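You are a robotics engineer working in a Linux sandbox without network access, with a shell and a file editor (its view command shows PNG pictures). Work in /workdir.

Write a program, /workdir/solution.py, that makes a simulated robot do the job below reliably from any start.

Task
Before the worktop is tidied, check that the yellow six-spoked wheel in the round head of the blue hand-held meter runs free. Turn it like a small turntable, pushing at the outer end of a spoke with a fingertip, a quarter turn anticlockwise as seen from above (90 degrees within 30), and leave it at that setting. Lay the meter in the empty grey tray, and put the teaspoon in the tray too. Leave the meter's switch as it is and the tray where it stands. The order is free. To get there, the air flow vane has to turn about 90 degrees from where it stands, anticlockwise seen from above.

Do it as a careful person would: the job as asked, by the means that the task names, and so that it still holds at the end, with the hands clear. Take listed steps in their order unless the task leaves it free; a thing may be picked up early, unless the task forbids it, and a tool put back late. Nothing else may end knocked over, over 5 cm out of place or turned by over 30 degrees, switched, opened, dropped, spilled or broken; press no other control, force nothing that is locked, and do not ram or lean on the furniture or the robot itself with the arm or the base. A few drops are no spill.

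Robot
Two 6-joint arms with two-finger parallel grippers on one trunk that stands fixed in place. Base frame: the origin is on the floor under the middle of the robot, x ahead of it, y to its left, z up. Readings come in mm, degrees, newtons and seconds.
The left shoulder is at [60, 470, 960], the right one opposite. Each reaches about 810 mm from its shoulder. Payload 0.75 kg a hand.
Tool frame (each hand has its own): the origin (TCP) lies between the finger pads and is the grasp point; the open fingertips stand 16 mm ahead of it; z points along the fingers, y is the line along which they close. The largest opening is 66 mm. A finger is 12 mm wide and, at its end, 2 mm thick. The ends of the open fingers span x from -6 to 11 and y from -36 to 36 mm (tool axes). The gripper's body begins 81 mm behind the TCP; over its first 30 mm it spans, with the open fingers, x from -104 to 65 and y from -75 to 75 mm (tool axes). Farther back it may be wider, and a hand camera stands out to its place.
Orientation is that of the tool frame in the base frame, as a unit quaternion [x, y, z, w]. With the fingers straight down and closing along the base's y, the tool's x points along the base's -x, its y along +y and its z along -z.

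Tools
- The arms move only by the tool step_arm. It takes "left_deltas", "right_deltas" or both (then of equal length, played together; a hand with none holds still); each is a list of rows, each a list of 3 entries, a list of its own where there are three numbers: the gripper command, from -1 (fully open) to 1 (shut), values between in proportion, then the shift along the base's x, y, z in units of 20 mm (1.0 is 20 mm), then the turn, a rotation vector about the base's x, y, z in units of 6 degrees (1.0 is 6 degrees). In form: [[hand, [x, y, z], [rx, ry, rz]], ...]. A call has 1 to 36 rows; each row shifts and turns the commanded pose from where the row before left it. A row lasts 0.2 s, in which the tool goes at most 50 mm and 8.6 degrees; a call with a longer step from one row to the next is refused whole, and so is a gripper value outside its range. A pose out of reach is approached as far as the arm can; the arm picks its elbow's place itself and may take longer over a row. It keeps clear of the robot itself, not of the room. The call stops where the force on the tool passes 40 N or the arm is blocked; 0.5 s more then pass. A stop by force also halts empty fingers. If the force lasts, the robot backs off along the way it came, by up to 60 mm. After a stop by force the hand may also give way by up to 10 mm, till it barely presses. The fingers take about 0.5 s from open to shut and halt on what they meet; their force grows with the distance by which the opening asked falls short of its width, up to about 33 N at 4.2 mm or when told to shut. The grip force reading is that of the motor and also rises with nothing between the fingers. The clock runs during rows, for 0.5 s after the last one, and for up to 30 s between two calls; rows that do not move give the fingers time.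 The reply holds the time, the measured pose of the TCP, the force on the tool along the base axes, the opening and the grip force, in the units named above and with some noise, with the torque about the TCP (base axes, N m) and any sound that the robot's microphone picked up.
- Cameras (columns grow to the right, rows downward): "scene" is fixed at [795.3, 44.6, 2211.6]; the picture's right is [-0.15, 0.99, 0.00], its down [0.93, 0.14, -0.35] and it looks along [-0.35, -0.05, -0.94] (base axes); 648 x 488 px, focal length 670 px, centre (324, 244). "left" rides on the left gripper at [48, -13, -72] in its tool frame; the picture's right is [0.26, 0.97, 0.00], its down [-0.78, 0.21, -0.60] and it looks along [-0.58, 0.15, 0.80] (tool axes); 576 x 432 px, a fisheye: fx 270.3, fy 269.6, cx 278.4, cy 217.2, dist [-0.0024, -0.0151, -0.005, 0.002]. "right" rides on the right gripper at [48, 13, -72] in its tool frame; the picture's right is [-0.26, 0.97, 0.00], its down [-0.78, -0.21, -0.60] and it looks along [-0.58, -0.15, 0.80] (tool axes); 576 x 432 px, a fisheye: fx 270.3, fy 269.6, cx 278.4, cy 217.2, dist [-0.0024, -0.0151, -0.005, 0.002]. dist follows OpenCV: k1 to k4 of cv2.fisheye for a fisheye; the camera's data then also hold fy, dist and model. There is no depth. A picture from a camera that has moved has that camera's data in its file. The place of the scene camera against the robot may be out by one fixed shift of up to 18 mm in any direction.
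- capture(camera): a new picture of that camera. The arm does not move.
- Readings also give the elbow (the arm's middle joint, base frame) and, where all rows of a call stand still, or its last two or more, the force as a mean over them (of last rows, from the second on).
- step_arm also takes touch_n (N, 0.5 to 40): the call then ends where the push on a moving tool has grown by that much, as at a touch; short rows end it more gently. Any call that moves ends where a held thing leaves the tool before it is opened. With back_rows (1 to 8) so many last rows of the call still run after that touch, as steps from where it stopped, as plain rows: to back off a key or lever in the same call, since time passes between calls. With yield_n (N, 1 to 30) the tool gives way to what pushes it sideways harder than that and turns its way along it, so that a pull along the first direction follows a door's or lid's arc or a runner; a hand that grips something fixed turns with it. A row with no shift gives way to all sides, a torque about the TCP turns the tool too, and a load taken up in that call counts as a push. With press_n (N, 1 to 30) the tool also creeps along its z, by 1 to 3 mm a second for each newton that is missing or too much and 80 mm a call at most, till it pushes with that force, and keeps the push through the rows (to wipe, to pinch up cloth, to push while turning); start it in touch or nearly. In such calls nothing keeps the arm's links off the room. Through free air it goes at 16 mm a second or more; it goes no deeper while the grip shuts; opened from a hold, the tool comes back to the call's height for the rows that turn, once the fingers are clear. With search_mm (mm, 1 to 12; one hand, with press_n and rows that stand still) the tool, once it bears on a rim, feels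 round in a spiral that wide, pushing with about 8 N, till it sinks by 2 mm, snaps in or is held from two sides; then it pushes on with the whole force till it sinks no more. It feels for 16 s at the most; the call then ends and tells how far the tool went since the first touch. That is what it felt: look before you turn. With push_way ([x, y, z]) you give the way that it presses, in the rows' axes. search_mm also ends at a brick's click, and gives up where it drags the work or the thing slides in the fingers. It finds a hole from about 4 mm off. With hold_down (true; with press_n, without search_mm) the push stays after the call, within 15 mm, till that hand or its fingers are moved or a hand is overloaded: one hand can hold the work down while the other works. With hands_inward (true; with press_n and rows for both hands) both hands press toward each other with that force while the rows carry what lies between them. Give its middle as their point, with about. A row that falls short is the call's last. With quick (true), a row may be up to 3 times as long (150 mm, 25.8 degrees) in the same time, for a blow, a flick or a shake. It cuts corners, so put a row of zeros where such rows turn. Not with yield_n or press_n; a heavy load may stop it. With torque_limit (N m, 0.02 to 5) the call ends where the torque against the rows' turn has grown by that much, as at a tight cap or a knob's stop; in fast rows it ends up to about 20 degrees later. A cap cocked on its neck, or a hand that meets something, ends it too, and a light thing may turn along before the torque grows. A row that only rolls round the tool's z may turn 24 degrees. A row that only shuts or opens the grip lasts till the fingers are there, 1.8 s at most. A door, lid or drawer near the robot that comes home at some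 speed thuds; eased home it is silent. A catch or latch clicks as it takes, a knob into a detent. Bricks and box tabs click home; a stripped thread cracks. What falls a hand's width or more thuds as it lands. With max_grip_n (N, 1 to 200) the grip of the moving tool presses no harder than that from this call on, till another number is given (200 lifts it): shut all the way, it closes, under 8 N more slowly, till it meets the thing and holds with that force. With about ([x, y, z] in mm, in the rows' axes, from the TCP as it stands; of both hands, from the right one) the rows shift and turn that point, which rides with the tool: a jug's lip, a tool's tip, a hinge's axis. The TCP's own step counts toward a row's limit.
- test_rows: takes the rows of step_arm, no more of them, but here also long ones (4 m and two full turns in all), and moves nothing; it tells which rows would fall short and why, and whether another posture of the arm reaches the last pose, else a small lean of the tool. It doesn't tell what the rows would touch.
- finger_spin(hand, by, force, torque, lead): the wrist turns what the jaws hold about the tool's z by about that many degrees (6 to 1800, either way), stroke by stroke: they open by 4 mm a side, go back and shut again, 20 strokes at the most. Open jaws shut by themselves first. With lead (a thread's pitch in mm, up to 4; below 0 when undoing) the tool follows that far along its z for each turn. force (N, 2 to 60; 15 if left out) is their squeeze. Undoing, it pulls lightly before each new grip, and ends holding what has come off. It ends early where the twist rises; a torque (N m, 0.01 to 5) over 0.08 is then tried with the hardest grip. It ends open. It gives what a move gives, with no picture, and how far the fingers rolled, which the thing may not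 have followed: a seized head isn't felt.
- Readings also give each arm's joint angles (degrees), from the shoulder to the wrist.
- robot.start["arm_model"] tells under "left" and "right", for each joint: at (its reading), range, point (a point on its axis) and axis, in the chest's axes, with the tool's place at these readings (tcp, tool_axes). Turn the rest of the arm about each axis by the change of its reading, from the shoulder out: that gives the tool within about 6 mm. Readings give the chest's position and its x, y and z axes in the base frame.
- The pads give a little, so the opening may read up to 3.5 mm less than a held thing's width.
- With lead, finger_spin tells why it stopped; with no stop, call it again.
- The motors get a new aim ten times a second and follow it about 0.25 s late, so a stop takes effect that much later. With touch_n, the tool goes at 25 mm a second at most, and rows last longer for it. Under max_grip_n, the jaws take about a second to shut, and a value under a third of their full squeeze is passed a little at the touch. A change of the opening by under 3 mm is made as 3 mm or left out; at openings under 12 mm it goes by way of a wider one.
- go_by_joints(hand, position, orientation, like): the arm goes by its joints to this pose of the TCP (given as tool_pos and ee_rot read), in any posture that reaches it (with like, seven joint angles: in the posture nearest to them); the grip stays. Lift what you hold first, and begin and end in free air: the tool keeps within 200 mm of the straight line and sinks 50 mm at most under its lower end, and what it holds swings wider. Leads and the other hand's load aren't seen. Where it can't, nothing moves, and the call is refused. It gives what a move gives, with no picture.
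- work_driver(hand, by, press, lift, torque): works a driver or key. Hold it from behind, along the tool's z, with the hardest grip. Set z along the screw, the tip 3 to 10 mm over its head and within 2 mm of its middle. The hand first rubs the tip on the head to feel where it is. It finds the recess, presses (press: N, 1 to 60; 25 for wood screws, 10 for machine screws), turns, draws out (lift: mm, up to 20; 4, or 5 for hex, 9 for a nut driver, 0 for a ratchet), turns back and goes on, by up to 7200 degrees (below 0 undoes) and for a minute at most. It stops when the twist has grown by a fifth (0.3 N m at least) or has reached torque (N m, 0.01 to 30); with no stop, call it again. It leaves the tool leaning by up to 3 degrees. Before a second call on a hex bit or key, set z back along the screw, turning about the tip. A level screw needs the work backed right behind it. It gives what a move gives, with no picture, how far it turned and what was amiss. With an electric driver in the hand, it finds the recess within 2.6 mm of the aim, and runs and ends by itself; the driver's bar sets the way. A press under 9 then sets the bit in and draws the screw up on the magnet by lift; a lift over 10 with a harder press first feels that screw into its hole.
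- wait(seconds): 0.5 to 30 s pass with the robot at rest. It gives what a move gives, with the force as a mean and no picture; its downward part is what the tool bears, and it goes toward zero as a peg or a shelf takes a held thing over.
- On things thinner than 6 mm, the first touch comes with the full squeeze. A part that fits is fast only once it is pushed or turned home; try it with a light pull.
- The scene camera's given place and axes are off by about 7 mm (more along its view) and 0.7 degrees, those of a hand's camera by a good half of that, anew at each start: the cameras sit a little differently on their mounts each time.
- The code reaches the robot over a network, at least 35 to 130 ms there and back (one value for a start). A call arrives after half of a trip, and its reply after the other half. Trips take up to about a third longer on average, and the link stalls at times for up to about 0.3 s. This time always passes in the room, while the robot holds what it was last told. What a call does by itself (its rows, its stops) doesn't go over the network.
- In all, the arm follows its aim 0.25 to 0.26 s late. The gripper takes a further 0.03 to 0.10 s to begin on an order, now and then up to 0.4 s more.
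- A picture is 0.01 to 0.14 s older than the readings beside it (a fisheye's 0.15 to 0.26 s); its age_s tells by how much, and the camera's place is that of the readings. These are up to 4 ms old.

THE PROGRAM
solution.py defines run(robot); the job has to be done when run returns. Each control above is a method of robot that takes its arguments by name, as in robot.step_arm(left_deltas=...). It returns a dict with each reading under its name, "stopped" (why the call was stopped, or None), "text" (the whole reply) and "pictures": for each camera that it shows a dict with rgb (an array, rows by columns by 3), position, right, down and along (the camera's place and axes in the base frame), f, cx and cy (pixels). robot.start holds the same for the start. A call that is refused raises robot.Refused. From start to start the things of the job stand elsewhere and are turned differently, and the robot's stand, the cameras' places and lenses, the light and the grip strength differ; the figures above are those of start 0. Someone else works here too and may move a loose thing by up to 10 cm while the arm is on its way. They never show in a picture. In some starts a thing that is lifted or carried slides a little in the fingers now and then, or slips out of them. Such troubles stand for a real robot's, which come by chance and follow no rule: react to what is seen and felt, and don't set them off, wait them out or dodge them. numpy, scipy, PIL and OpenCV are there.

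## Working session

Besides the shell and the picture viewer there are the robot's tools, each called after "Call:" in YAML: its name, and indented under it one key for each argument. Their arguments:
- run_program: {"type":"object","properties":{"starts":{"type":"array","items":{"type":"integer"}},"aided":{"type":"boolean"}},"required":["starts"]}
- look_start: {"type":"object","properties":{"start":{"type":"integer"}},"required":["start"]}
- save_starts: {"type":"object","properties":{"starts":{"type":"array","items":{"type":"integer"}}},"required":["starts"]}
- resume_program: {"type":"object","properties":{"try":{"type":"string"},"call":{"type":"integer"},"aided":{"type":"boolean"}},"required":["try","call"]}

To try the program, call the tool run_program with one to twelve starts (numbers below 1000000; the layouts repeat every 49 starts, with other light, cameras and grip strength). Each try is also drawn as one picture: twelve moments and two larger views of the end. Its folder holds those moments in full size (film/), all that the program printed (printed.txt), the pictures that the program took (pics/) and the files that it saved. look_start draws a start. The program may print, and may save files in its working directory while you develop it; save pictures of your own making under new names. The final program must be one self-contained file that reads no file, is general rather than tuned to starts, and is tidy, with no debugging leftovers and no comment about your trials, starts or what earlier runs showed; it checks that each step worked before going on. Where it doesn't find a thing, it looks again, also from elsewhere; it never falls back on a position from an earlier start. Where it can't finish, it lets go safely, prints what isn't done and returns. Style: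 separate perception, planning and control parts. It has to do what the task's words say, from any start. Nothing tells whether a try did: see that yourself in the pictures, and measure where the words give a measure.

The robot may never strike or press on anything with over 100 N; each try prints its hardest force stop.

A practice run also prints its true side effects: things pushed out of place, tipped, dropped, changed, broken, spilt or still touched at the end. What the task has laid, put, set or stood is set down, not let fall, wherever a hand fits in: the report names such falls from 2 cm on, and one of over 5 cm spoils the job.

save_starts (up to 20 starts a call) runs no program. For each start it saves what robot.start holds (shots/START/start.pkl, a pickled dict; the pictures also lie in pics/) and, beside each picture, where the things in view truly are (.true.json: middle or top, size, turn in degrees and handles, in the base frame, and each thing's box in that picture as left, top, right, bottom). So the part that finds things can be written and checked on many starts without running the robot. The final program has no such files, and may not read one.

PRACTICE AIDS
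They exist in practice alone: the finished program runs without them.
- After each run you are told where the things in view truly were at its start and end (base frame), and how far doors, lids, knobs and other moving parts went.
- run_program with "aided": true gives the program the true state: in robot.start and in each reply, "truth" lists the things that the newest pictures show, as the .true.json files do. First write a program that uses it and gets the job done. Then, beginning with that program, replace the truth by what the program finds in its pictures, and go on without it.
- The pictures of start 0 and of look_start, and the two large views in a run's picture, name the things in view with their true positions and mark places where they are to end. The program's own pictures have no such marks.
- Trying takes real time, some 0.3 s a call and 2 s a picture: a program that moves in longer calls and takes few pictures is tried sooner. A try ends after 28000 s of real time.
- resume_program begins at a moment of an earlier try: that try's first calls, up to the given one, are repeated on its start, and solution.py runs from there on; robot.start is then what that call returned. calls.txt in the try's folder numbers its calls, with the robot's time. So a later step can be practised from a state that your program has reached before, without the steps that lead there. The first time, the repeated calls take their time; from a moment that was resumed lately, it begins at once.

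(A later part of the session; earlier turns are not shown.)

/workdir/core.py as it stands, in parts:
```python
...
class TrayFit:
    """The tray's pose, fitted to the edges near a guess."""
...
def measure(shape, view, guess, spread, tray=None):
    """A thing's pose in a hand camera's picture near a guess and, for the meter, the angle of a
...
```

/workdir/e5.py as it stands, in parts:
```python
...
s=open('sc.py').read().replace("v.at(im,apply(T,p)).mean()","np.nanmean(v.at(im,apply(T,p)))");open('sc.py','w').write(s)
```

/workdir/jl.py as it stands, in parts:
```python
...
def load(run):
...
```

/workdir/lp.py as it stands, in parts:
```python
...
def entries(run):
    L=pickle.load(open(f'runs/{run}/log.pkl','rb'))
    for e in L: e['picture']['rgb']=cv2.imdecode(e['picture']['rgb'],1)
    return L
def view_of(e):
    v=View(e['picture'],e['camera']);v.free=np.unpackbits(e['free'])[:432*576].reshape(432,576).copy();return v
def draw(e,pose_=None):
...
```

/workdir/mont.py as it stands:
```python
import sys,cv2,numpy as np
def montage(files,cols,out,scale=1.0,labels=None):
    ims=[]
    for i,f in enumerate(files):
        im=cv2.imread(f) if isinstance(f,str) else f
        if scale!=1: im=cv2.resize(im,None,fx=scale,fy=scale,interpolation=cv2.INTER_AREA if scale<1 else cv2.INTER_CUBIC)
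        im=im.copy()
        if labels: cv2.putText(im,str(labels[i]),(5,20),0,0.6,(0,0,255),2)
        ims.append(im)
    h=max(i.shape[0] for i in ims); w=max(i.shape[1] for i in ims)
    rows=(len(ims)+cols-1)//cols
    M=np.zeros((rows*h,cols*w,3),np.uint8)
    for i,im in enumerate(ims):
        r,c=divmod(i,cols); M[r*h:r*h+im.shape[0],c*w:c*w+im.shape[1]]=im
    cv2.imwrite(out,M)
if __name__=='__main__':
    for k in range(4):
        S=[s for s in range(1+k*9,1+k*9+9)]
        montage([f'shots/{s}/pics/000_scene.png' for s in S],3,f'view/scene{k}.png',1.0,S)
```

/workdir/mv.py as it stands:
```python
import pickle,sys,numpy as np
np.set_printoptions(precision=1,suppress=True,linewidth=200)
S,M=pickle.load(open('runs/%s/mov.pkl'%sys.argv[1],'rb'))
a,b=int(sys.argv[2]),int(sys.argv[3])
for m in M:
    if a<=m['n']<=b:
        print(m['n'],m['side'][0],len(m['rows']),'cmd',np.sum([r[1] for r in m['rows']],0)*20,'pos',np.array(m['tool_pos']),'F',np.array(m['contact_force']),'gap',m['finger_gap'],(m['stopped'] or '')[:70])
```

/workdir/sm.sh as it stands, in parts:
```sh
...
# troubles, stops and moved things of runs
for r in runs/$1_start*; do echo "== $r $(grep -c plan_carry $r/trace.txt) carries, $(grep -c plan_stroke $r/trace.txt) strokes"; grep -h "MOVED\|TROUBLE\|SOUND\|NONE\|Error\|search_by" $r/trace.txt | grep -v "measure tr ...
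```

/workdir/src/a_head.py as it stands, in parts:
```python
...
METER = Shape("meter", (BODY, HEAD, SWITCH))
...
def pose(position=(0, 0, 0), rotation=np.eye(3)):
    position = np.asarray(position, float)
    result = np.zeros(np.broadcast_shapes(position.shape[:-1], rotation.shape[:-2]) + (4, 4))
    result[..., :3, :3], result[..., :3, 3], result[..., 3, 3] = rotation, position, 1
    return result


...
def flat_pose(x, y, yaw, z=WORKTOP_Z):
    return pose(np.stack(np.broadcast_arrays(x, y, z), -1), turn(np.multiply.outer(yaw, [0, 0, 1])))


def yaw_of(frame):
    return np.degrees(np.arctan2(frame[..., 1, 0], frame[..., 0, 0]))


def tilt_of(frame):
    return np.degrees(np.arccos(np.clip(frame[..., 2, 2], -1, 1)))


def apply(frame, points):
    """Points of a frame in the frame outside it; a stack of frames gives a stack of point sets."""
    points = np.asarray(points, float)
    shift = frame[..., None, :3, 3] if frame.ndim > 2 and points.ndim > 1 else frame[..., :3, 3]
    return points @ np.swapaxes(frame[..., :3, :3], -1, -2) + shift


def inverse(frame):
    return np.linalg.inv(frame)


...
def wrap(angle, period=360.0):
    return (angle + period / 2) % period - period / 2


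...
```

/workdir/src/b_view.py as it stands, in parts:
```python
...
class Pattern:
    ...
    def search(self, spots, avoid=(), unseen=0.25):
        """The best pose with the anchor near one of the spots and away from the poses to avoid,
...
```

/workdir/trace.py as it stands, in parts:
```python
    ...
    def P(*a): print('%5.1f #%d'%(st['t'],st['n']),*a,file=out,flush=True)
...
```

```bash
cd /workdir && cat > an3.py <<'E'
# force readings in touch-downs: contact vs free
import pickle,glob,re,numpy as np
np.set_printoptions(precision=1,suppress=True,linewidth=200)
free=[];rows=[]
for r in sorted(glob.glob('runs/01[78]_start*')+glob.glob('runs/022_start*')):
    S,M=pickle.load(open(r+'/mov.pkl','rb'));D={m['n']:m for m in M}
    for l in open(r+'/trace.txt'):
        m=re.search(r'#(\d+)\s+lower (True|False) \[(.*)\]',l)
        if not m:continue
        n=int(m[1]);z=np.array(m[3].split(),float);k=len(z)-1
        F=np.array([D[i]['contact_force'][2] for i in range(n-k+1,n+1)])
        if m[2]=='False':free+=list(F)
        else:rows.append((r[5:],-np.diff(z),F))
print(np.percentile(free,[0,1,50,90,99,100]))
for x in sorted(rows,key=lambda x:-x[2].max())[::3]:print(*x)
E
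python an3.py
```

```text
[-9.3 -8.6  5.3  7.1  7.9 11.2]
022_start2 [ 7.4  0.9 -0.  -0. ] [ 7.  22.6 32.1 11.1]
018_start18 [ 7.7  6.1  0.6 -0.  -0.2] [ 6.7  6.2 19.7 30.1  9.2]
022_start17 [ 6.9  6.6 -0.  -0.1 -0.1] [ 7.2 15.2 21.3 28.8  7.2]
022_start25 [ 7.6  5.6  5.4  2.   0.3 -0.1] [ 7.7  6.9  6.4 14.3 27.6 15.2]
022_start22 [ 7.4  6.7  0.5 -0.  -0.1] [ 6.6  6.2 20.1 26.1  6.8]
018_start11 [ 8.4  5.5  0.2 -0.  -0.2] [ 7.1  6.6 16.9 24.1  6.2]
017_start12 [ 7.3  5.7  0.9  0.5 -0. ] [ 5.5  5.8 18.8 22.6  8.2]
018_start9 [ 6.8  6.5  2.   0.1 -0.1] [ 6.5  7.1 16.8 22.6  9.2]
022_start3 [ 7.4  4.5 -0.  -0.1 -0.1] [ 7.4 12.9 14.1 21.2  1.6]
017_start8 [ 7.2  3.1 -0.  -0. ] [ 8.  15.6 21.   9.9]
017_start7 [ 4.9  7.4  0.8 -0.2 -0.1] [ 5.7  4.6 11.9 20.3  3.6]
018_start18 [ 7.2  4.7 -0.  -0.1  0.2] [ 1.5  6.2 16.9 20.1 -1.2]
022_start25 [ 6.3  4.7 -0.1 -0.  -0.1] [ 7.4 10.4 14.4 19.6  0.5]
022_start0 [ 7.   2.6 -0.  -0.1] [ 7.  16.5 19.4  2.1]
022_start6 [ 7.5  6.1 -0.   0.1 -0.2] [ 5.7  3.9 12.  19.   1. ]
018_start10 [ 7.8  5.8  0.1 -0.  -0.2] [ 6.9 11.4 18.5 16.4  3.7]
018_start4 [11.9  2.6 -0.  -0. ] [ 4.9 11.2 18.2  0.5]
018_start11 [ 4.6  4.1 -0.2 -0.1] [ 5.6 14.7 17.8  7.3]
022_start25 [ 7.3  4.9  0.3 -0.  -0.1] [ 5.7  7.6 10.2 17.3 -1.7]
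017_start25 [ 5.6  6.5  0.4 -0.1 -0. ] [ 4.8  7.1 12.6 16.9  1.3]
017_start8 [ 1.9  5.8  0.6 -0.3] [ 6.6  6.3 16.2  0.9]
017_start12 [ 6.5  4.4  0.1 -0.  -0. ] [ 3.9 10.6 11.5 15.5 -0.2]
017_start7 [ 9.1  1.7  0.1 -0.2] [ 4.7  8.4 15.2  2.3]
022_start0 [ 6.   5.9  0.9  0.1 -0.1] [ 4.2  5.3 10.5 14.7  4.9]
022_start22 [ 6.1  5.7  2.8  0.2 -0.1] [ 5.   5.1  7.1 14.6  5.7]
017_start7 [ 6.9  2.6  1.1 -0. ] [ 4.5  7.5 13.6  5. ]
018_start5 [ 6.1  2.7 -0.  -0.3] [ 4.2 11.8 11.8 -2.4]
018_start16 [ 5.1  6.1  4.  -0.1  0.4] [ 6.   5.4 11.4 11.2  7.2]
017_start8 [5.7 2.  1.1 0.2] [ 5.7 10.1  8.1 -3.2]
022_start25 [-2.2 -4.2] [5.5 4. ]
```

```bash
cd /workdir && grep -n "#29[0-9] \|#30[0-9] \|#27[3-9] \|#28[0-9] " runs/022_start25/trace.txt | sed 's/np.float64//g; s/  */ /g' | cut -c1-190; python mv.py 022_start25 297 305; cat lp.py; ls runs/022_start25/pics | tail -12
```

```text
177:415.1 #273 measure teaspoon 30 0.87 [ 408.2 -417.9 915. ] y78 t0.0 TRUE [ 401. -404. 922.] 79 t18
178:415.1 #273 plan_carry right 0.21 hold [-25.8 -0. 14.6] y0 p-27 place [481.3 77.1 918. ] y78 t0.0 rel [-20. 30. 3.] y16 t0.0
179:415.1 #273 check_tray right
180:419.8 #276 measure tray 30 0.68 [24 12 39 24] 0.88 [526.5 93.9 920.5] y60 t4.8 TRUE [509. 83. 935.] -120 t0
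181:419.8 #276 measure meter 30 0.77 [40 61 44 12] 0.98 [538. 78.7 922.8] y-110 t0.6 spoke 0.6 TRUE [537. 70. 933.] -110 t0 w90.8
182:419.8 #276 pick right teaspoon 
183:427.2 #278 measure teaspoon 30 0.76 [ 388.5 -426.1 915. ] y77 t0.0 TRUE [ 401. -404. 922.] 79 t18
184:428.8 #280 measure teaspoon 30 0.73 [ 384.8 -426.9 915. ] y77 t0.0 TRUE [ 401. -404. 922.] 79 t18
185:432.8 #283 measure teaspoon 6 0.67 [ 387.8 -424.8 915. ] y78 t0.0 TRUE [ 401. -404. 922.] 79 t18
186:434.2 #285 measure teaspoon 6 0.67 [ 389. -421.8 915. ] y79 t0.0 TRUE [ 401. -404. 922.] 79 t18
187:435.7 #287 measure teaspoon 6 0.71 [ 389.3 -421.8 915. ] y78 t0.0 TRUE [ 401. -404. 922.] 79 t18
188:440.7 #291 lower False [20.6 16.5 9.9 5.7 -0.2]
189:448.2 #297 lower True [37.8 30.2 24.6 19.2 17.2 16.9 17. ]
190:448.2 #297 touch_down [ 0.1 -1.4 -7. ] F[-6.1 -5.1 15.2] slack 278
191:450.2 #299 check_hold gap 6.7 hold [-25.8 -0. 14.6] y0 p-27.0 thing [ 389.3 -421.9 907.6] y78 t0.6 slack 279
192:450.2 #299 carry_to right 
193:452.6 #301 check_hold gap 6.6 hold [-25.8 -0. 14.6] y0 p-27.0 thing [ 389.9 -423.5 965.5] y79 t0.7 slack 246
194:457.9 #302 MOVED air flow meter [ 5. 15. 0.]
195:457.9 #302 MOVED door kit tray [ 6. 16. 0.]
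196:459.9 #304 check_hold gap 1.5 hold [-25.8 -0. 14.6] y0 p-27.0 thing [484.7 95.5 967.4] y77 t28.1 slack 35
197:459.9 #304 measure tray 6 [ 0 14 0 13] 0.75 NONE TRUE [515. 99. 935.] -121 t0
198:459.9 #304 set_down right 
297 r 2 cmd [ 0.  -0.   5.2] pos [ 384.2 -448.5  923.3] F [-6.1 -5.1 15.2] gap 31.1 
298 r 6 cmd [0 0 0] pos [ 383.9 -447.3  922.7] F [-1.1 -3.  12.2] gap 6.7 
300 r 8 cmd [ 3.  -1.1 75.1] pos [ 384.9 -448.7  981.1] F [  0.4  -1.2 -10.5] gap 6.6 
302 r 23 cmd [ 75.1 453.7 -17.7] pos [462.7   1.9 971.5] F [-18.6 -22.7  -4. ] gap 1.5 
303 r 7 cmd [10.1 68.3 14.2] pos [472.1  71.  979.1] F [-11.3 -19.5  -2.2] gap 1.5 
305 r 4 cmd [ 1.7 -3.2 -7.4] pos [471.7  71.  972.9] F [-10.1 -14.6  -1.1] gap 1.5 
import pickle,cv2,numpy as np,sys
from mont import montage
from core import *
SH={'meter':METER,'tray':TRAY,'teaspoon':SPOON}
def entries(run):
    L=pickle.load(open(f'runs/{run}/log.pkl','rb'))
    for e in L: e['picture']['rgb']=cv2.imdecode(e['picture']['rgb'],1)
    return L
def view_of(e):
    v=View(e['picture'],e['camera']);v.free=np.unpackbits(e['free'])[:432*576].reshape(432,576).copy();return v
def draw(e,pose_=None):
    v=view_of(e);im=e['picture']['rgb'][...,::-1].copy()
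    cs,_=cv2.findContours(v.free,cv2.RETR_LIST,cv2.CHAIN_APPROX_NONE);cv2.drawContours(im,cs,-1,(0,0,255),1)
    sh=SH[e['shape']]
    for F,c in ((e['guess'],(0,255,255)),(e['pose'] if pose_ is None else pose_,(0,255,0))):
        if F is None: continue
        for b in sh.boxes:
            for p in v.project(apply(F,border(*b[:4],[b[4] if sh is not SPOON else 6],6))):cv2.circle(im,tuple(int(x) for x in p),1,c,-1)
    return im
if __name__=='__main__':
    ims=[];lab=[];C={}
    for a in sys.argv[1:]:
        run,ns=a.split(':');L=C.setdefault(run,None) or entries(run);C[run]=L
        for n in ns.split(','):
            sh={'m':'meter','t':'tray','s':'teaspoon'}[n[0]]
            e=[e for e in L if e['n']==int(n[1:]) and e['shape']==sh][-1];ims.append(draw(e));lab.append(run[9:]+' '+n)
    montage(ims,2 if len(ims)<=4 else 3,'view/m.png',1 if len(ims)<=4 else 0.85,lab)
327_right.json
327_right.png
339_right.json
339_right.png
341_right.json
341_right.png
345_right.json
345_right.png
364_right.json
364_right.png
366_scene.json
366_scene.png
```

```bash
cd /workdir && grep -h -B2 "STOP.*left the tool" runs/0[12]*/trace.txt | grep -v "carry_to" | sed 's/np.float64//g; s/  */ /g' | cut -c1-130; grep -l "left the tool" runs/0[12]*/trace.txt; grep -h "not in the fingers" runs/0[12]*/trace.txt | head; python mv.py 022_start0 59 62;python mv.py 022_start0 129 132; grep -n "#13[0-7] \|#6[0-6] " runs/022_start0/trace.txt | grep "TRUE" | sed 's/np.float64//g; s/  */ /g' | cut -c1-170
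```

```text
 86.1 #61 check_hold gap 54.5 hold [-2.5 0.3 28. ] y0 p34.5 thing [407.1 161.3 915.1] y123 t0.4 slack 216
 89.0 #62 STOP stopped in row 7 (left hand): the held thing left the tool; the commanded pose is now the measured one F [-4.7 3.5 
--
218.4 #145 check_hold gap 6.0 hold [-11. -0. 16.] y180 p-0.0 thing [ 513.8 -347. 913.8] y100 t0.2 slack 118
220.9 #146 STOP stopped in row 7 (right hand): the held thing left the tool; the commanded pose is now the measured one F [9.3 2.4
--
 87.6 #61 check_hold gap 54.4 hold [-11.6 0.2 20.6] y0 p0.4 thing [482.9 188. 914.9] y114 t0.5 slack 61
 90.4 #62 STOP stopped in row 7 (left hand): the held thing left the tool; the commanded pose is now the measured one F [-1.1 0. 1
--
269.0 #166 check_hold gap 55.9 hold [-25.8 -16.8 23.8] y-170 p34.2 thing [366. 157.9 915.5] y77 t3.4 slack 23
271.6 #167 STOP stopped in row 7 (right hand): the held thing left the tool; the commanded pose is now the measured one F [-2.2 -1
--
601.4 #368 measure meter 4 [34 30 15 9] 0.77 [ 393.6 -312.7 969. ] y78 t1.5 spoke 1.0 TRUE [ 394. -313. 983.] 74 t0 w92.5
601.4 #368 check_hold gap 54.4 hold [-15.3 -0.2 23.9] y-1 p-11.3 thing [ 393.6 -312.7 969. ] y78 t1.5 slack 198
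604.5 #369 STOP stopped in row 9 (right hand): the held thing left the tool; the commanded pose is now the measured one F [11.2 6.
--
338.6 #238 measure meter 4 [34 3 24 26] 0.91 [521.6 328.7 962. ] y-13 t0.6 TRUE [519. 329. 976.] -13 t1 w93.0
338.6 #238 check_hold gap 54.5 hold [-24.2 -0.2 24.9] y-180 p20.2 thing [521.6 328.7 962. ] y-13 t0.6 slack 157
341.8 #239 STOP stopped in row 10 (left hand): the held thing left the tool; the commanded pose is now the measured one F [ 1.7 -1
--
 95.6 #63 check_hold gap 54.3 hold [-14.6 0.2 21.6] y0 p-11.7 thing [457.6 299.4 915.1] y159 t0.5 slack 91
 98.4 #64 STOP stopped in row 7 (left hand): the held thing left the tool; the commanded pose is now the measured one F [-7.7 3.4 
--
134.8 #85 check_hold gap 54.3 hold [-5.5 0.3 22.9] y-0 p20.3 thing [457.6 300.5 915.1] y159 t0.2 slack 204
137.6 #86 STOP stopped in row 7 (left hand): the held thing left the tool; the commanded pose is now the measured one F [ 0. -0.8 
--
 93.0 #60 check_hold gap 54.3 hold [-8.8 0.4 23.3] y-0 p11.7 thing [438.1 307.2 914.5] y-178 t0.3 slack 187
 96.3 #61 STOP stopped in row 7 (left hand): the held thing left the tool; the commanded pose is now the measured one F [-1.1 1.7 
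--
207.0 #130 check_hold gap 55.8 hold [-23.2 2. 24.3] y-176 p34.2 thing [424.9 132.8 915.6] y76 t0.4 slack 23
210.1 #131 STOP stopped in row 7 (right hand): the held thing left the tool; the commanded pose is now the measured one F [3.7 6.8
--
326.4 #219 check_hold gap 1.5 hold [-39.2 -0. 15.3] y0 p-20.0 thing [414.6 -80. 912.6] y-78 t9.8 slack 37
329.1 #220 STOP stopped in row 7 (left hand): the held thing left the tool; the commanded pose is now the measured one F [ 1.9 -1.
runs/012_start6/trace.txt
runs/014_start0/trace.txt
runs/014_start12/trace.txt
runs/014_start25/trace.txt
runs/018_start14/trace.txt
runs/022_start0/trace.txt
runs/022_start25/trace.txt
414.6 #235 TROUBLE the teaspoon is not in the fingers
300.5 #218 TROUBLE the teaspoon is not in the fingers
59 l 6 cmd [0 0 0] pos [446.8 307.2 937.9] F [-8.3  4.7 -0.5] gap 54.3 
61 l 7 cmd [ 1.7  0.1 73.9] pos [447.6 307.2 997.6] F [-1.1  1.7 -0.9] gap 0.0 stopped in row 7 (left hand): the held thing left the tool; the comman
62 l 4 cmd [-0.8 -0.2 27.2] pos [ 446.6  307.5 1012.3] F [ 0.1  0.2 -8.6] gap 0.0 
129 r 6 cmd [0 0 0] pos [417.3 110.9 943. ] F [-17.3 -24.9  -0.3] gap 55.8 
131 r 7 cmd [-2.6  0.2 85.7] pos [ 417.2  114.1 1002.7] F [3.7 6.8 1.7] gap 0.0 stopped in row 7 (right hand): the held thing left the tool; the comma
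132 r 4 cmd [-0.3  0.  16.4] pos [ 417.5  113.9 1020.9] F [-12.1 -21.9  -7.8] gap 0.0 
51: 93.0 #60 measure meter 4 [31 27 20 7] 0.98 [438.1 307.2 914.5] y-178 t0.3 spoke -1.8 TRUE [438. 308. 929.] -180 t0 w88.2
57:100.5 #64 search meter 0.73 [423.6 301.3 915. ] y171 t0.0 TRUE [426. 302. 929.] 171 t0 w88.2
58:100.5 #64 search teaspoon 0.67 [ 529. -336.3 915. ] y103 t0.0 TRUE [ 515. -346. 922.] 102 t0
59:100.5 #64 search tray 0.51 [ 479.9 -102.9 915. ] y180 t0.0 TRUE [ 468. -114. 935.] -180 t0
61:106.2 #66 measure meter 30 0.79 [40 59 30 15] 0.98 [426.3 302.4 914.9] y172 t0.5 spoke -1.6 TRUE [426. 302. 929.] 171 t0 w88.2
92:207.0 #130 measure meter 4 [21 0 7 10] 0.66 [424.9 132.8 915.6] y76 t0.4 TRUE [431. 126. 929.] 78 t0 w88.2
98:217.3 #134 search meter 0.8 [458.9 115.8 915. ] y69 t0.0 TRUE [459. 116. 929.] 69 t0 w88.2
99:217.3 #134 search teaspoon 0.66 [ 483.5 -322.2 915. ] y103 t0.0 TRUE [ 515. -346. 922.] 102 t0
100:217.3 #134 search tray 0.52 [433. -87.8 915. ] y180 t0.0 TRUE [ 468. -114. 935.] -180 t0
102:224.8 #137 measure meter 30 0.69 [40 72 46 22] 0.99 [459.3 116.3 915. ] y70 t0.3 spoke -1.4 TRUE [459. 116. 929.] 69 t0 w88.2
```

```bash
cd /workdir && grep -n "#5[0-5] \|#7[0-9] \|#8[0-9] \|#9[0-3] " runs/022_start6/trace.txt | sed 's/np.float64//g; s/  */ /g' | cut -c1-190; for r in runs/018_* runs/022_*; do echo $r $(grep "measure tray 6" $r/trace.txt | sed 's/.*\[\(.*\)\] \([01]\.[0-9]*\) \(NONE\)\?.*TRUE.*/\3/' | tr '\n' ',') $(grep -c "measure tray 6" $r/trace.txt) $(grep -c "measure tray 6.*NONE" $r/trace.txt); done
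```

```text
46: 76.3 #50 measure meter 30 0.95 [40 78 42 33] 0.97 [405.7 163.7 914.8] y121 t0.5 spoke 1.2 TRUE [405. 158. 929.] 127 t0 w91.1
47: 76.3 #50 plan_carry left 0.22 hold [11.6 0. 25.1] y0 p34 place [ 383.7 -119. 918. ] y106 t0.0 rel [-4. 18. 3.] y0 t0.0
48: 76.3 #50 check_tray left
49: 83.2 #52 measure tray 30 0.6 [47 2 20 24] 0.93 [ 388.6 -118.2 906.8] y100 t1.9 TRUE [ 398. -118. 935.] 106 t0
50: 83.2 #52 pick left meter 
51: 86.3 #54 measure meter 30 0.68 [40 47 26 15] 0.96 [407.5 158.1 918.2] y123 t2.4 spoke 1.0 TRUE [405. 158. 929.] 127 t0 w91.1
56:104.2 #70 measure meter 4 [32 67 20 20] 0.84 [407.7 160.4 915.1] y123 t0.4 spoke 1.1 TRUE [406. 158. 929.] 127 t0 w91.1
57:104.2 #70 check_hold gap 54.5 hold [12.2 0.3 23.2] y0 p34.2 thing [407.7 160.4 915.1] y123 t0.4 slack 228
58:104.2 #70 carry_to left 
59:106.4 #72 measure meter 4 [32 57 16 19] 0.75 [406.5 161.5 965.7] y123 t0.3 spoke 1.2 TRUE [405. 159. 980.] 127 t0 w91.1
60:106.4 #72 check_hold gap 54.5 hold [12.2 0.3 23.2] y0 p34.1 thing [406.5 161.5 965.7] y123 t0.3 slack 206
61:111.7 #75 measure meter 4 [38 66 15 18] 0.83 [ 378.2 -132.2 972.5] y99 t15.5 spoke 1.1 TRUE [ 370. -137. 988.] 105 t15 w91.1
62:111.7 #75 check_hold gap 54.5 hold [12.1 0.3 23.2] y0 p34.2 thing [ 378.2 -132.2 972.5] y99 t15.5 slack 34
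63:111.7 #75 measure tray 6 [0 2 0 0] 0.13 NONE TRUE [ 398. -118. 935.] 106 t0
64:111.7 #75 set_down left 
65:120.7 #82 lower False [38.8 32.8 26.2 23.1 16.8 9. 4.3 0.6]
66:123.4 #84 MOVED door kit tray [-4. 0. 0.]
67:126.7 #87 lower True [38.6 34.5 27.4 26.9 27. 27. ]
68:126.7 #87 touch_down [4.2 1.5 3. ] F[-5.1 12.5 0. ] slack 35
69:128.3 #88 MOVED door kit tray [-6. 0. 0.]
70:133.2 #91 check_tray left
runs/018_start10 NONE,NONE,NONE,NONE, 4 4
runs/018_start11 NONE,NONE,NONE, 3 3
runs/018_start14 ,,NONE,NONE, 4 2
runs/018_start15 ,,NONE,NONE, 4 2
runs/018_start16 NONE,NONE, 2 2
runs/018_start18 NONE,NONE,NONE, 3 3
runs/018_start19 ,,, 3 0
runs/018_start4 NONE,NONE, 2 2
runs/018_start5 ,,NONE, 3 1
runs/018_start9 NONE,NONE, 2 2
runs/022_start0 NONE,NONE,NONE,NONE,NONE, 5 5
runs/022_start1 NONE,NONE, 2 2
runs/022_start17 ,,NONE, 3 1
runs/022_start2 ,,NONE, 3 1
runs/022_start20 ,,NONE, 3 1
runs/022_start21 NONE,NONE,NONE, 3 3
runs/022_start22 NONE,NONE, 2 2
runs/022_start25 NONE,NONE, 2 2
runs/022_start3 NONE,NONE, 2 2
runs/022_start6 NONE,NONE, 2 2
```

```bash
cd /workdir && python lp.py 022_start6:t75,t53 022_start25:t304 022_start0:t159
```

```text
Traceback (most recent call last):
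  File "/workdir/lp.py", line 26, in <module>
    e=[e for e in L if e['n']==int(n[1:]) and e['shape']==sh][-1];ims.append(draw(e));lab.append(run[9:]+' '+n)
      ~~~~~~~~~~~~~~~~~~~~~~~~~~~~~~~~~~~~~~~~~~~~~~~~~~~~~~~^^^^
IndexError: list index out of range
```

```bash
cd /workdir && cat > t2.py <<'E'
from lp import *
import glob
E=[]
for r in sorted(glob.glob('runs/018_*')+glob.glob('runs/022_*')):
    for e in entries(r[5:]):
        if e['shape']=='tray' and e['spread'][0]==6:e['run']=r[9:];E.append(e)
pickle.dump(E,open('view/carry_tray.pkl','wb'));print(len(E))
sel=[e for e in E if e['pose'] is None][::3][:12]
montage([draw(e) for e in sel],4,'view/m.png',0.7,[e['run']+' %d'%e['n'] for e in sel])
E
python t2.py
```

```text
57
```

View /workdir/view/m.png

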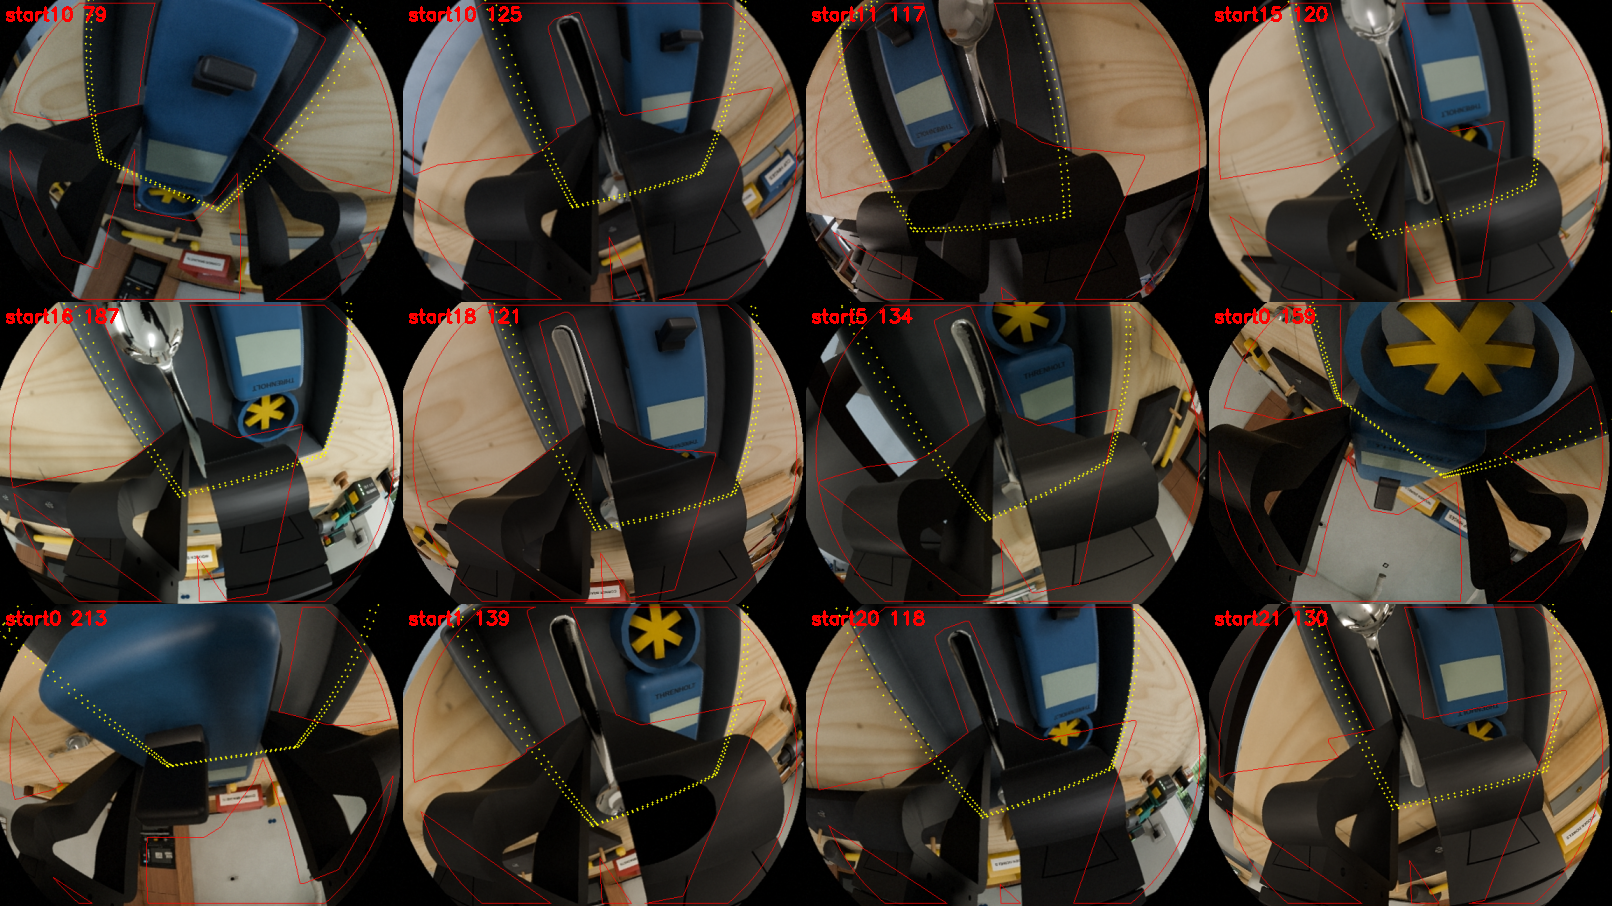

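```bash
cd /workdir && cat > t3.py <<'E'
from lp import *
import glob
from multiprocessing import Pool
np.set_printoptions(precision=1,suppress=True,linewidth=200)
def tp(t,d): return flat_pose(*t['centre'][:2],t['yaw']+d)
def run(r):
    L=entries(r[5:]);o=[]
    for i,e in enumerate(L):
        if e['shape']!='tray' or e['spread'][0]!=6:continue
        v=view_of(e);g=e['guess'];T=e['truth'];tray,met=tp(T['door kit tray'],0),tp(T['air flow meter'],90)
        if abs(wrap(yaw_of(tray)-yaw_of(g)))>90:tray=tray@flat_pose(0,0,180,0)
        rel=inverse(tray)@met
        ms=[m for m in L[:i] if m['n']==e['n'] and m['shape']=='meter']
        if ms:
            M=ms[-1]['pose'];kind='M'
        else:
            kind='s';s=measure(METER,v,g@pose([0,0,3])@rel,(12,4,4));M=None if s is None else s.pose
        if M is None:continue
        f=TrayFit(v,g);P=f.pose
        if f.found[::2].max()<5:P=P@pose([apply(inverse(P),g[:3,3])[0],0,0])
        z=T['air flow meter']['centre'][2]-929
        def err(F):
            x=inverse(F)@M;c=apply(x,[0,0,14]);return np.r_[c[:2]-rel[:2,3],c[2]-14-z,wrap(yaw_of(x)-yaw_of(rel))]
        o.append((r[9:],e['n'],kind,f.found,round(f.share,2),err(g),err(P),round(float(tilt_of(P)),1)))
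    return o
R=sum(Pool().map(run,sorted(glob.glob('runs/018_*')+glob.glob('runs/022_*'))),[])
for x in R:print(*x)
E
python t3.py
```

```text
start10 79 M [ 0 16  1 16] 0.87 [ 5.5  3.5  4.2 -0.9] [ 5.8 -3.5  6.1 -0.4] 0.5
start10 81 M [ 0 16  2 17] 0.88 [ 4.8  3.7  3.6 -0.9] [ 5.3 -3.1  5.7 -0.3] 0.5
start10 123 s [ 0 12  0  0] 0.48 [-5.4  8.9 -3.3 -1.1] [-5.1  4.5 -7.9  0. ] 0.3
start10 125 s [ 0 15  0 11] 0.84 [-5.   8.3 -2.9 -0.4] [-4.8 -0.9  1.8  0.5] 0.8
start11 69 M [ 0 12  0 10] 0.79 [ 8.2 -0.4  0.1  0.8] [ 7.7 -1.9  1.5  0.8] 0.4
start11 115 s [ 0 13  0 16] 0.85 [-3.   1.9  0.9  1.6] [-3.2 -1.4  2.7  0.7] 0.6
start11 117 s [ 0 14  0 18] 0.86 [-2.9  2.7  0.6  1.5] [-3.1 -1.2  2.8  0.7] 0.7
start14 117 M [ 4 11  5 14] 0.87 [-5.2  1.9  2.2 -0. ] [-0.   1.1  2.4  0.3] 1.8
start14 119 M [ 4 11  5 15] 0.88 [0.9 1.2 2.6 0.1] [0.4 0.7 2.4 0.1] 0.0
start14 171 s [ 0 12  0 10] 0.81 [-1.6  0.3 -1.4 -0.9] [-1.5  0.6  2.3 -1.4] 1.0
start14 173 s [ 0 13  0 11] 0.83 [-2.3  0.2 -2.  -0.9] [-2.2  1.   2.1 -1.4] 1.1
start15 69 M [ 4 13  7 13] 0.88 [-6.8  3.2 -0.2  0.8] [-0.1  0.8  3.1  0.9] 2.1
start15 71 M [ 5 12  7 15] 0.89 [-0.4  0.6  3.9  0.3] [ 0.2  0.4  3.4 -0.2] 0.2
start15 120 s [ 1 20  0 16] 0.77 [ 0.5 -2.5 -4.2  0.3] [ 0.6 -1.   2.8  0.2] 1.0
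start15 122 s [ 0 19  0 15] 0.74 [ 0.7 -2.9 -4.3  0.5] [ 0.8 -0.6  2.2  0.4] 1.1
start16 60 M [ 2 13  0 11] 0.81 [-2.1  5.9 -2.   0.2] [-2.8  2.2  1.   0.4] 0.7
start16 187 s [ 4 15  0 14] 0.87 [-8.7 -2.7 -0.6  0.8] [-8.7 -0.3  1.9  0.5] 0.9
start18 71 M [ 1  3  0 13] 0.81 [-0.7  4.4  2.2  0.1] [-0.1  2.8  1.7  0.6] 0.7
start18 119 s [ 0 18  0 14] 0.76 [ 5.7 -4.8 -0.5 -0.7] [ 5.7  0.3  1.2 -0.1] 0.7
start18 121 s [ 0 20  0 13] 0.79 [ 4.8 -6.  -1.  -0.5] [ 4.9  0.3  1.5 -0.2] 0.8
start19 74 M [ 2 11  5 12] 0.83 [-1.4  6.1 -0.4  0.8] [-0.5  1.6  2.  -0.2] 0.4
start19 76 M [ 3 11  6 11] 0.82 [-1.2  1.6  1.9 -0.2] [-1.1  0.7  2.5 -0.2] 0.4
start19 123 s [ 7 14  0 13] 0.87 [ 0.2 -1.8  2.5 -0.5] [ 2.3 -0.7  4.6 -1.1] 0.5
start4 97 M [ 2 17  0  8] 0.84 [-1.8 -2.5  0.5  0.1] [-2.1  0.6  1.7  0.2] 0.2
start4 159 s [ 0 17  0 10] 0.84 [-6.   6.   2.4  0.4] [-6.   0.7  2.2 -0.1] 0.8
start5 73 M [ 8 10  7 12] 0.88 [-5.2 -4.2  2.6  0.5] [-2.5 -1.8  3.   0.4] 1.3
start5 75 M [ 8 11  6 13] 0.88 [-2.5 -0.9  2.  -0.1] [-0.6 -1.3  2.8  0.1] 0.8
start5 134 s [ 0 13  0  8] 0.72 [  3.6 -12.9  -6.   -0.5] [3.6 0.8 1.5 1.3] 1.8
start9 82 M [ 0  1  0 11] 0.71 [-0.  -5.4 -4.3 -0.5] [ 2.3 -5.  -0.7 -0.1] 1.8
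start9 181 s [ 0 11  0 11] 0.81 [ 9.6  1.  -2.7  1.3] [ 9.7 -0.2  1.6  0.5] 1.0
start0 159 M [ 0 14  0  9] 0.82 [ 8.  -3.4  1.7  1.9] [ 8.9 -5.2  0.2  2.9] 0.5
start0 211 M [ 0  0  1 12] 0.72 [12.5 -9.   6.   3.4] [10.6 -1.3  0.7 -0.5] 0.7
start0 213 M [ 0  0  0 12] 0.71 [ 9.7 -9.8  5.8  3.8] [8.4 1.7 3.3 0.8] 1.8
start0 261 s [ 0 16  0 16] 0.84 [ 6.6 -6.5 -0.5  1.3] [7.  0.5 1.5 0.5] 0.4
start1 79 M [ 4 13  0 10] 0.79 [1.4 1.  2.  0.2] [ 2.4  0.6  2.3 -0. ] 1.0
start1 139 s [ 2  8  0 11] 0.81 [-0.5  6.6 -1.1  1.4] [-0.4 -0.7  1.7  0.9] 1.1
start17 68 M [ 5 15  0 10] 0.86 [ 3.5 -6.6 -1.6 -0. ] [ 1.1 -0.9  1.4  0.5] 1.0
start17 70 M [ 6 16  0 10] 0.86 [-0.2  0.2  2.7 -0.1] [ 0.1  0.   2.  -0.2] 0.1
start17 130 s [ 0 12  3 23] 0.76 [-3.7  6.5 -2.9  0.5] [-3.9 -0.   1.7  0.4] 0.9
start2 68 M [ 5 13  0  0] 0.78 [-0.6  6.7 -1.5 -0. ] [-0.4  0.7  2.2 -0.4] 1.2
start2 70 M [ 6 15  0 11] 0.86 [-0.  -0.3  1.7  0.1] [ 0.6 -0.8  1.2  0.2] 0.5
start20 69 M [ 0 10  7 16] 0.87 [ 2.   4.7  2.4 -0.9] [-0.6  0.   2.1 -0.7] 1.3
start20 71 M [ 0 10  5 16] 0.86 [-0.6  0.3  1.7 -0.2] [-0.3 -0.3  1.7 -0.4] 0.2
start20 118 s [ 0 15  0 14] 0.85 [-10.3   0.2  -0.3  -0.1] [-10.1  -1.2   5.8  -0.5] 0.8
start21 78 M [ 0 13  1 13] 0.84 [10.8  0.4  1.6 -0.3] [14.3 -3.7  1.1  1. ] 2.8
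start21 128 s [ 0 13  0  9] 0.79 [ 2.1 10.  -1.2  0.7] [1.9 0.1 1.7 0.7] 0.5
start21 130 s [ 0 13  0 10] 0.79 [ 2.5 10.  -1.7  0.9] [2.4 0.2 1.6 0.8] 0.6
start22 119 M [ 0  1  0 10] 0.5 [-0.2 -0.5 -3.1 -0.3] [ 0.  -3.5 -7.7 -0.5] 0.4
start22 166 s [1 9 0 6] 0.7 [ 2.3 -6.6 -3.5 -0.5] [ 2.7 -0.1  0.6 -0.6] 1.9
start25 99 M [0 0 2 0] 0.29 [-3.9  6.2 -4.6 -2.7] [-2.   6.2 -2.2 -2.7] 1.4
start25 304 s [ 0 14  0 13] 0.75 [12.6 17.3  9.7  0.3] [12.8 -0.1  2.   0.3] 0.6
start3 71 M [ 0 11  1  0] 0.67 [ 2.5  4.6 -0.5 -1.2] [ 4.2  3.   0.5 -1.5] 1.5
start3 116 s [ 1 13  0 14] 0.85 [ 1.4  1.5 -1.6 -0.3] [1.3 0.8 1.8 0.3] 0.2
start6 75 M [0 2 0 0] 0.13 [  4.3 -17.6  -2.    0.1] [ 4.4 -8.6 -6.3 -0.1] 0.1
start6 120 s [ 0 14  0  6] 0.91 [-3.   2.4 -3.2  1. ] [-2.7  0.8  3.   0.5] 0.9
```

```bash
cd /workdir && python lp.py 022_start6:t75 022_start25:t99 022_start22:t119 018_start9:t82
```

```text
(no output)
```

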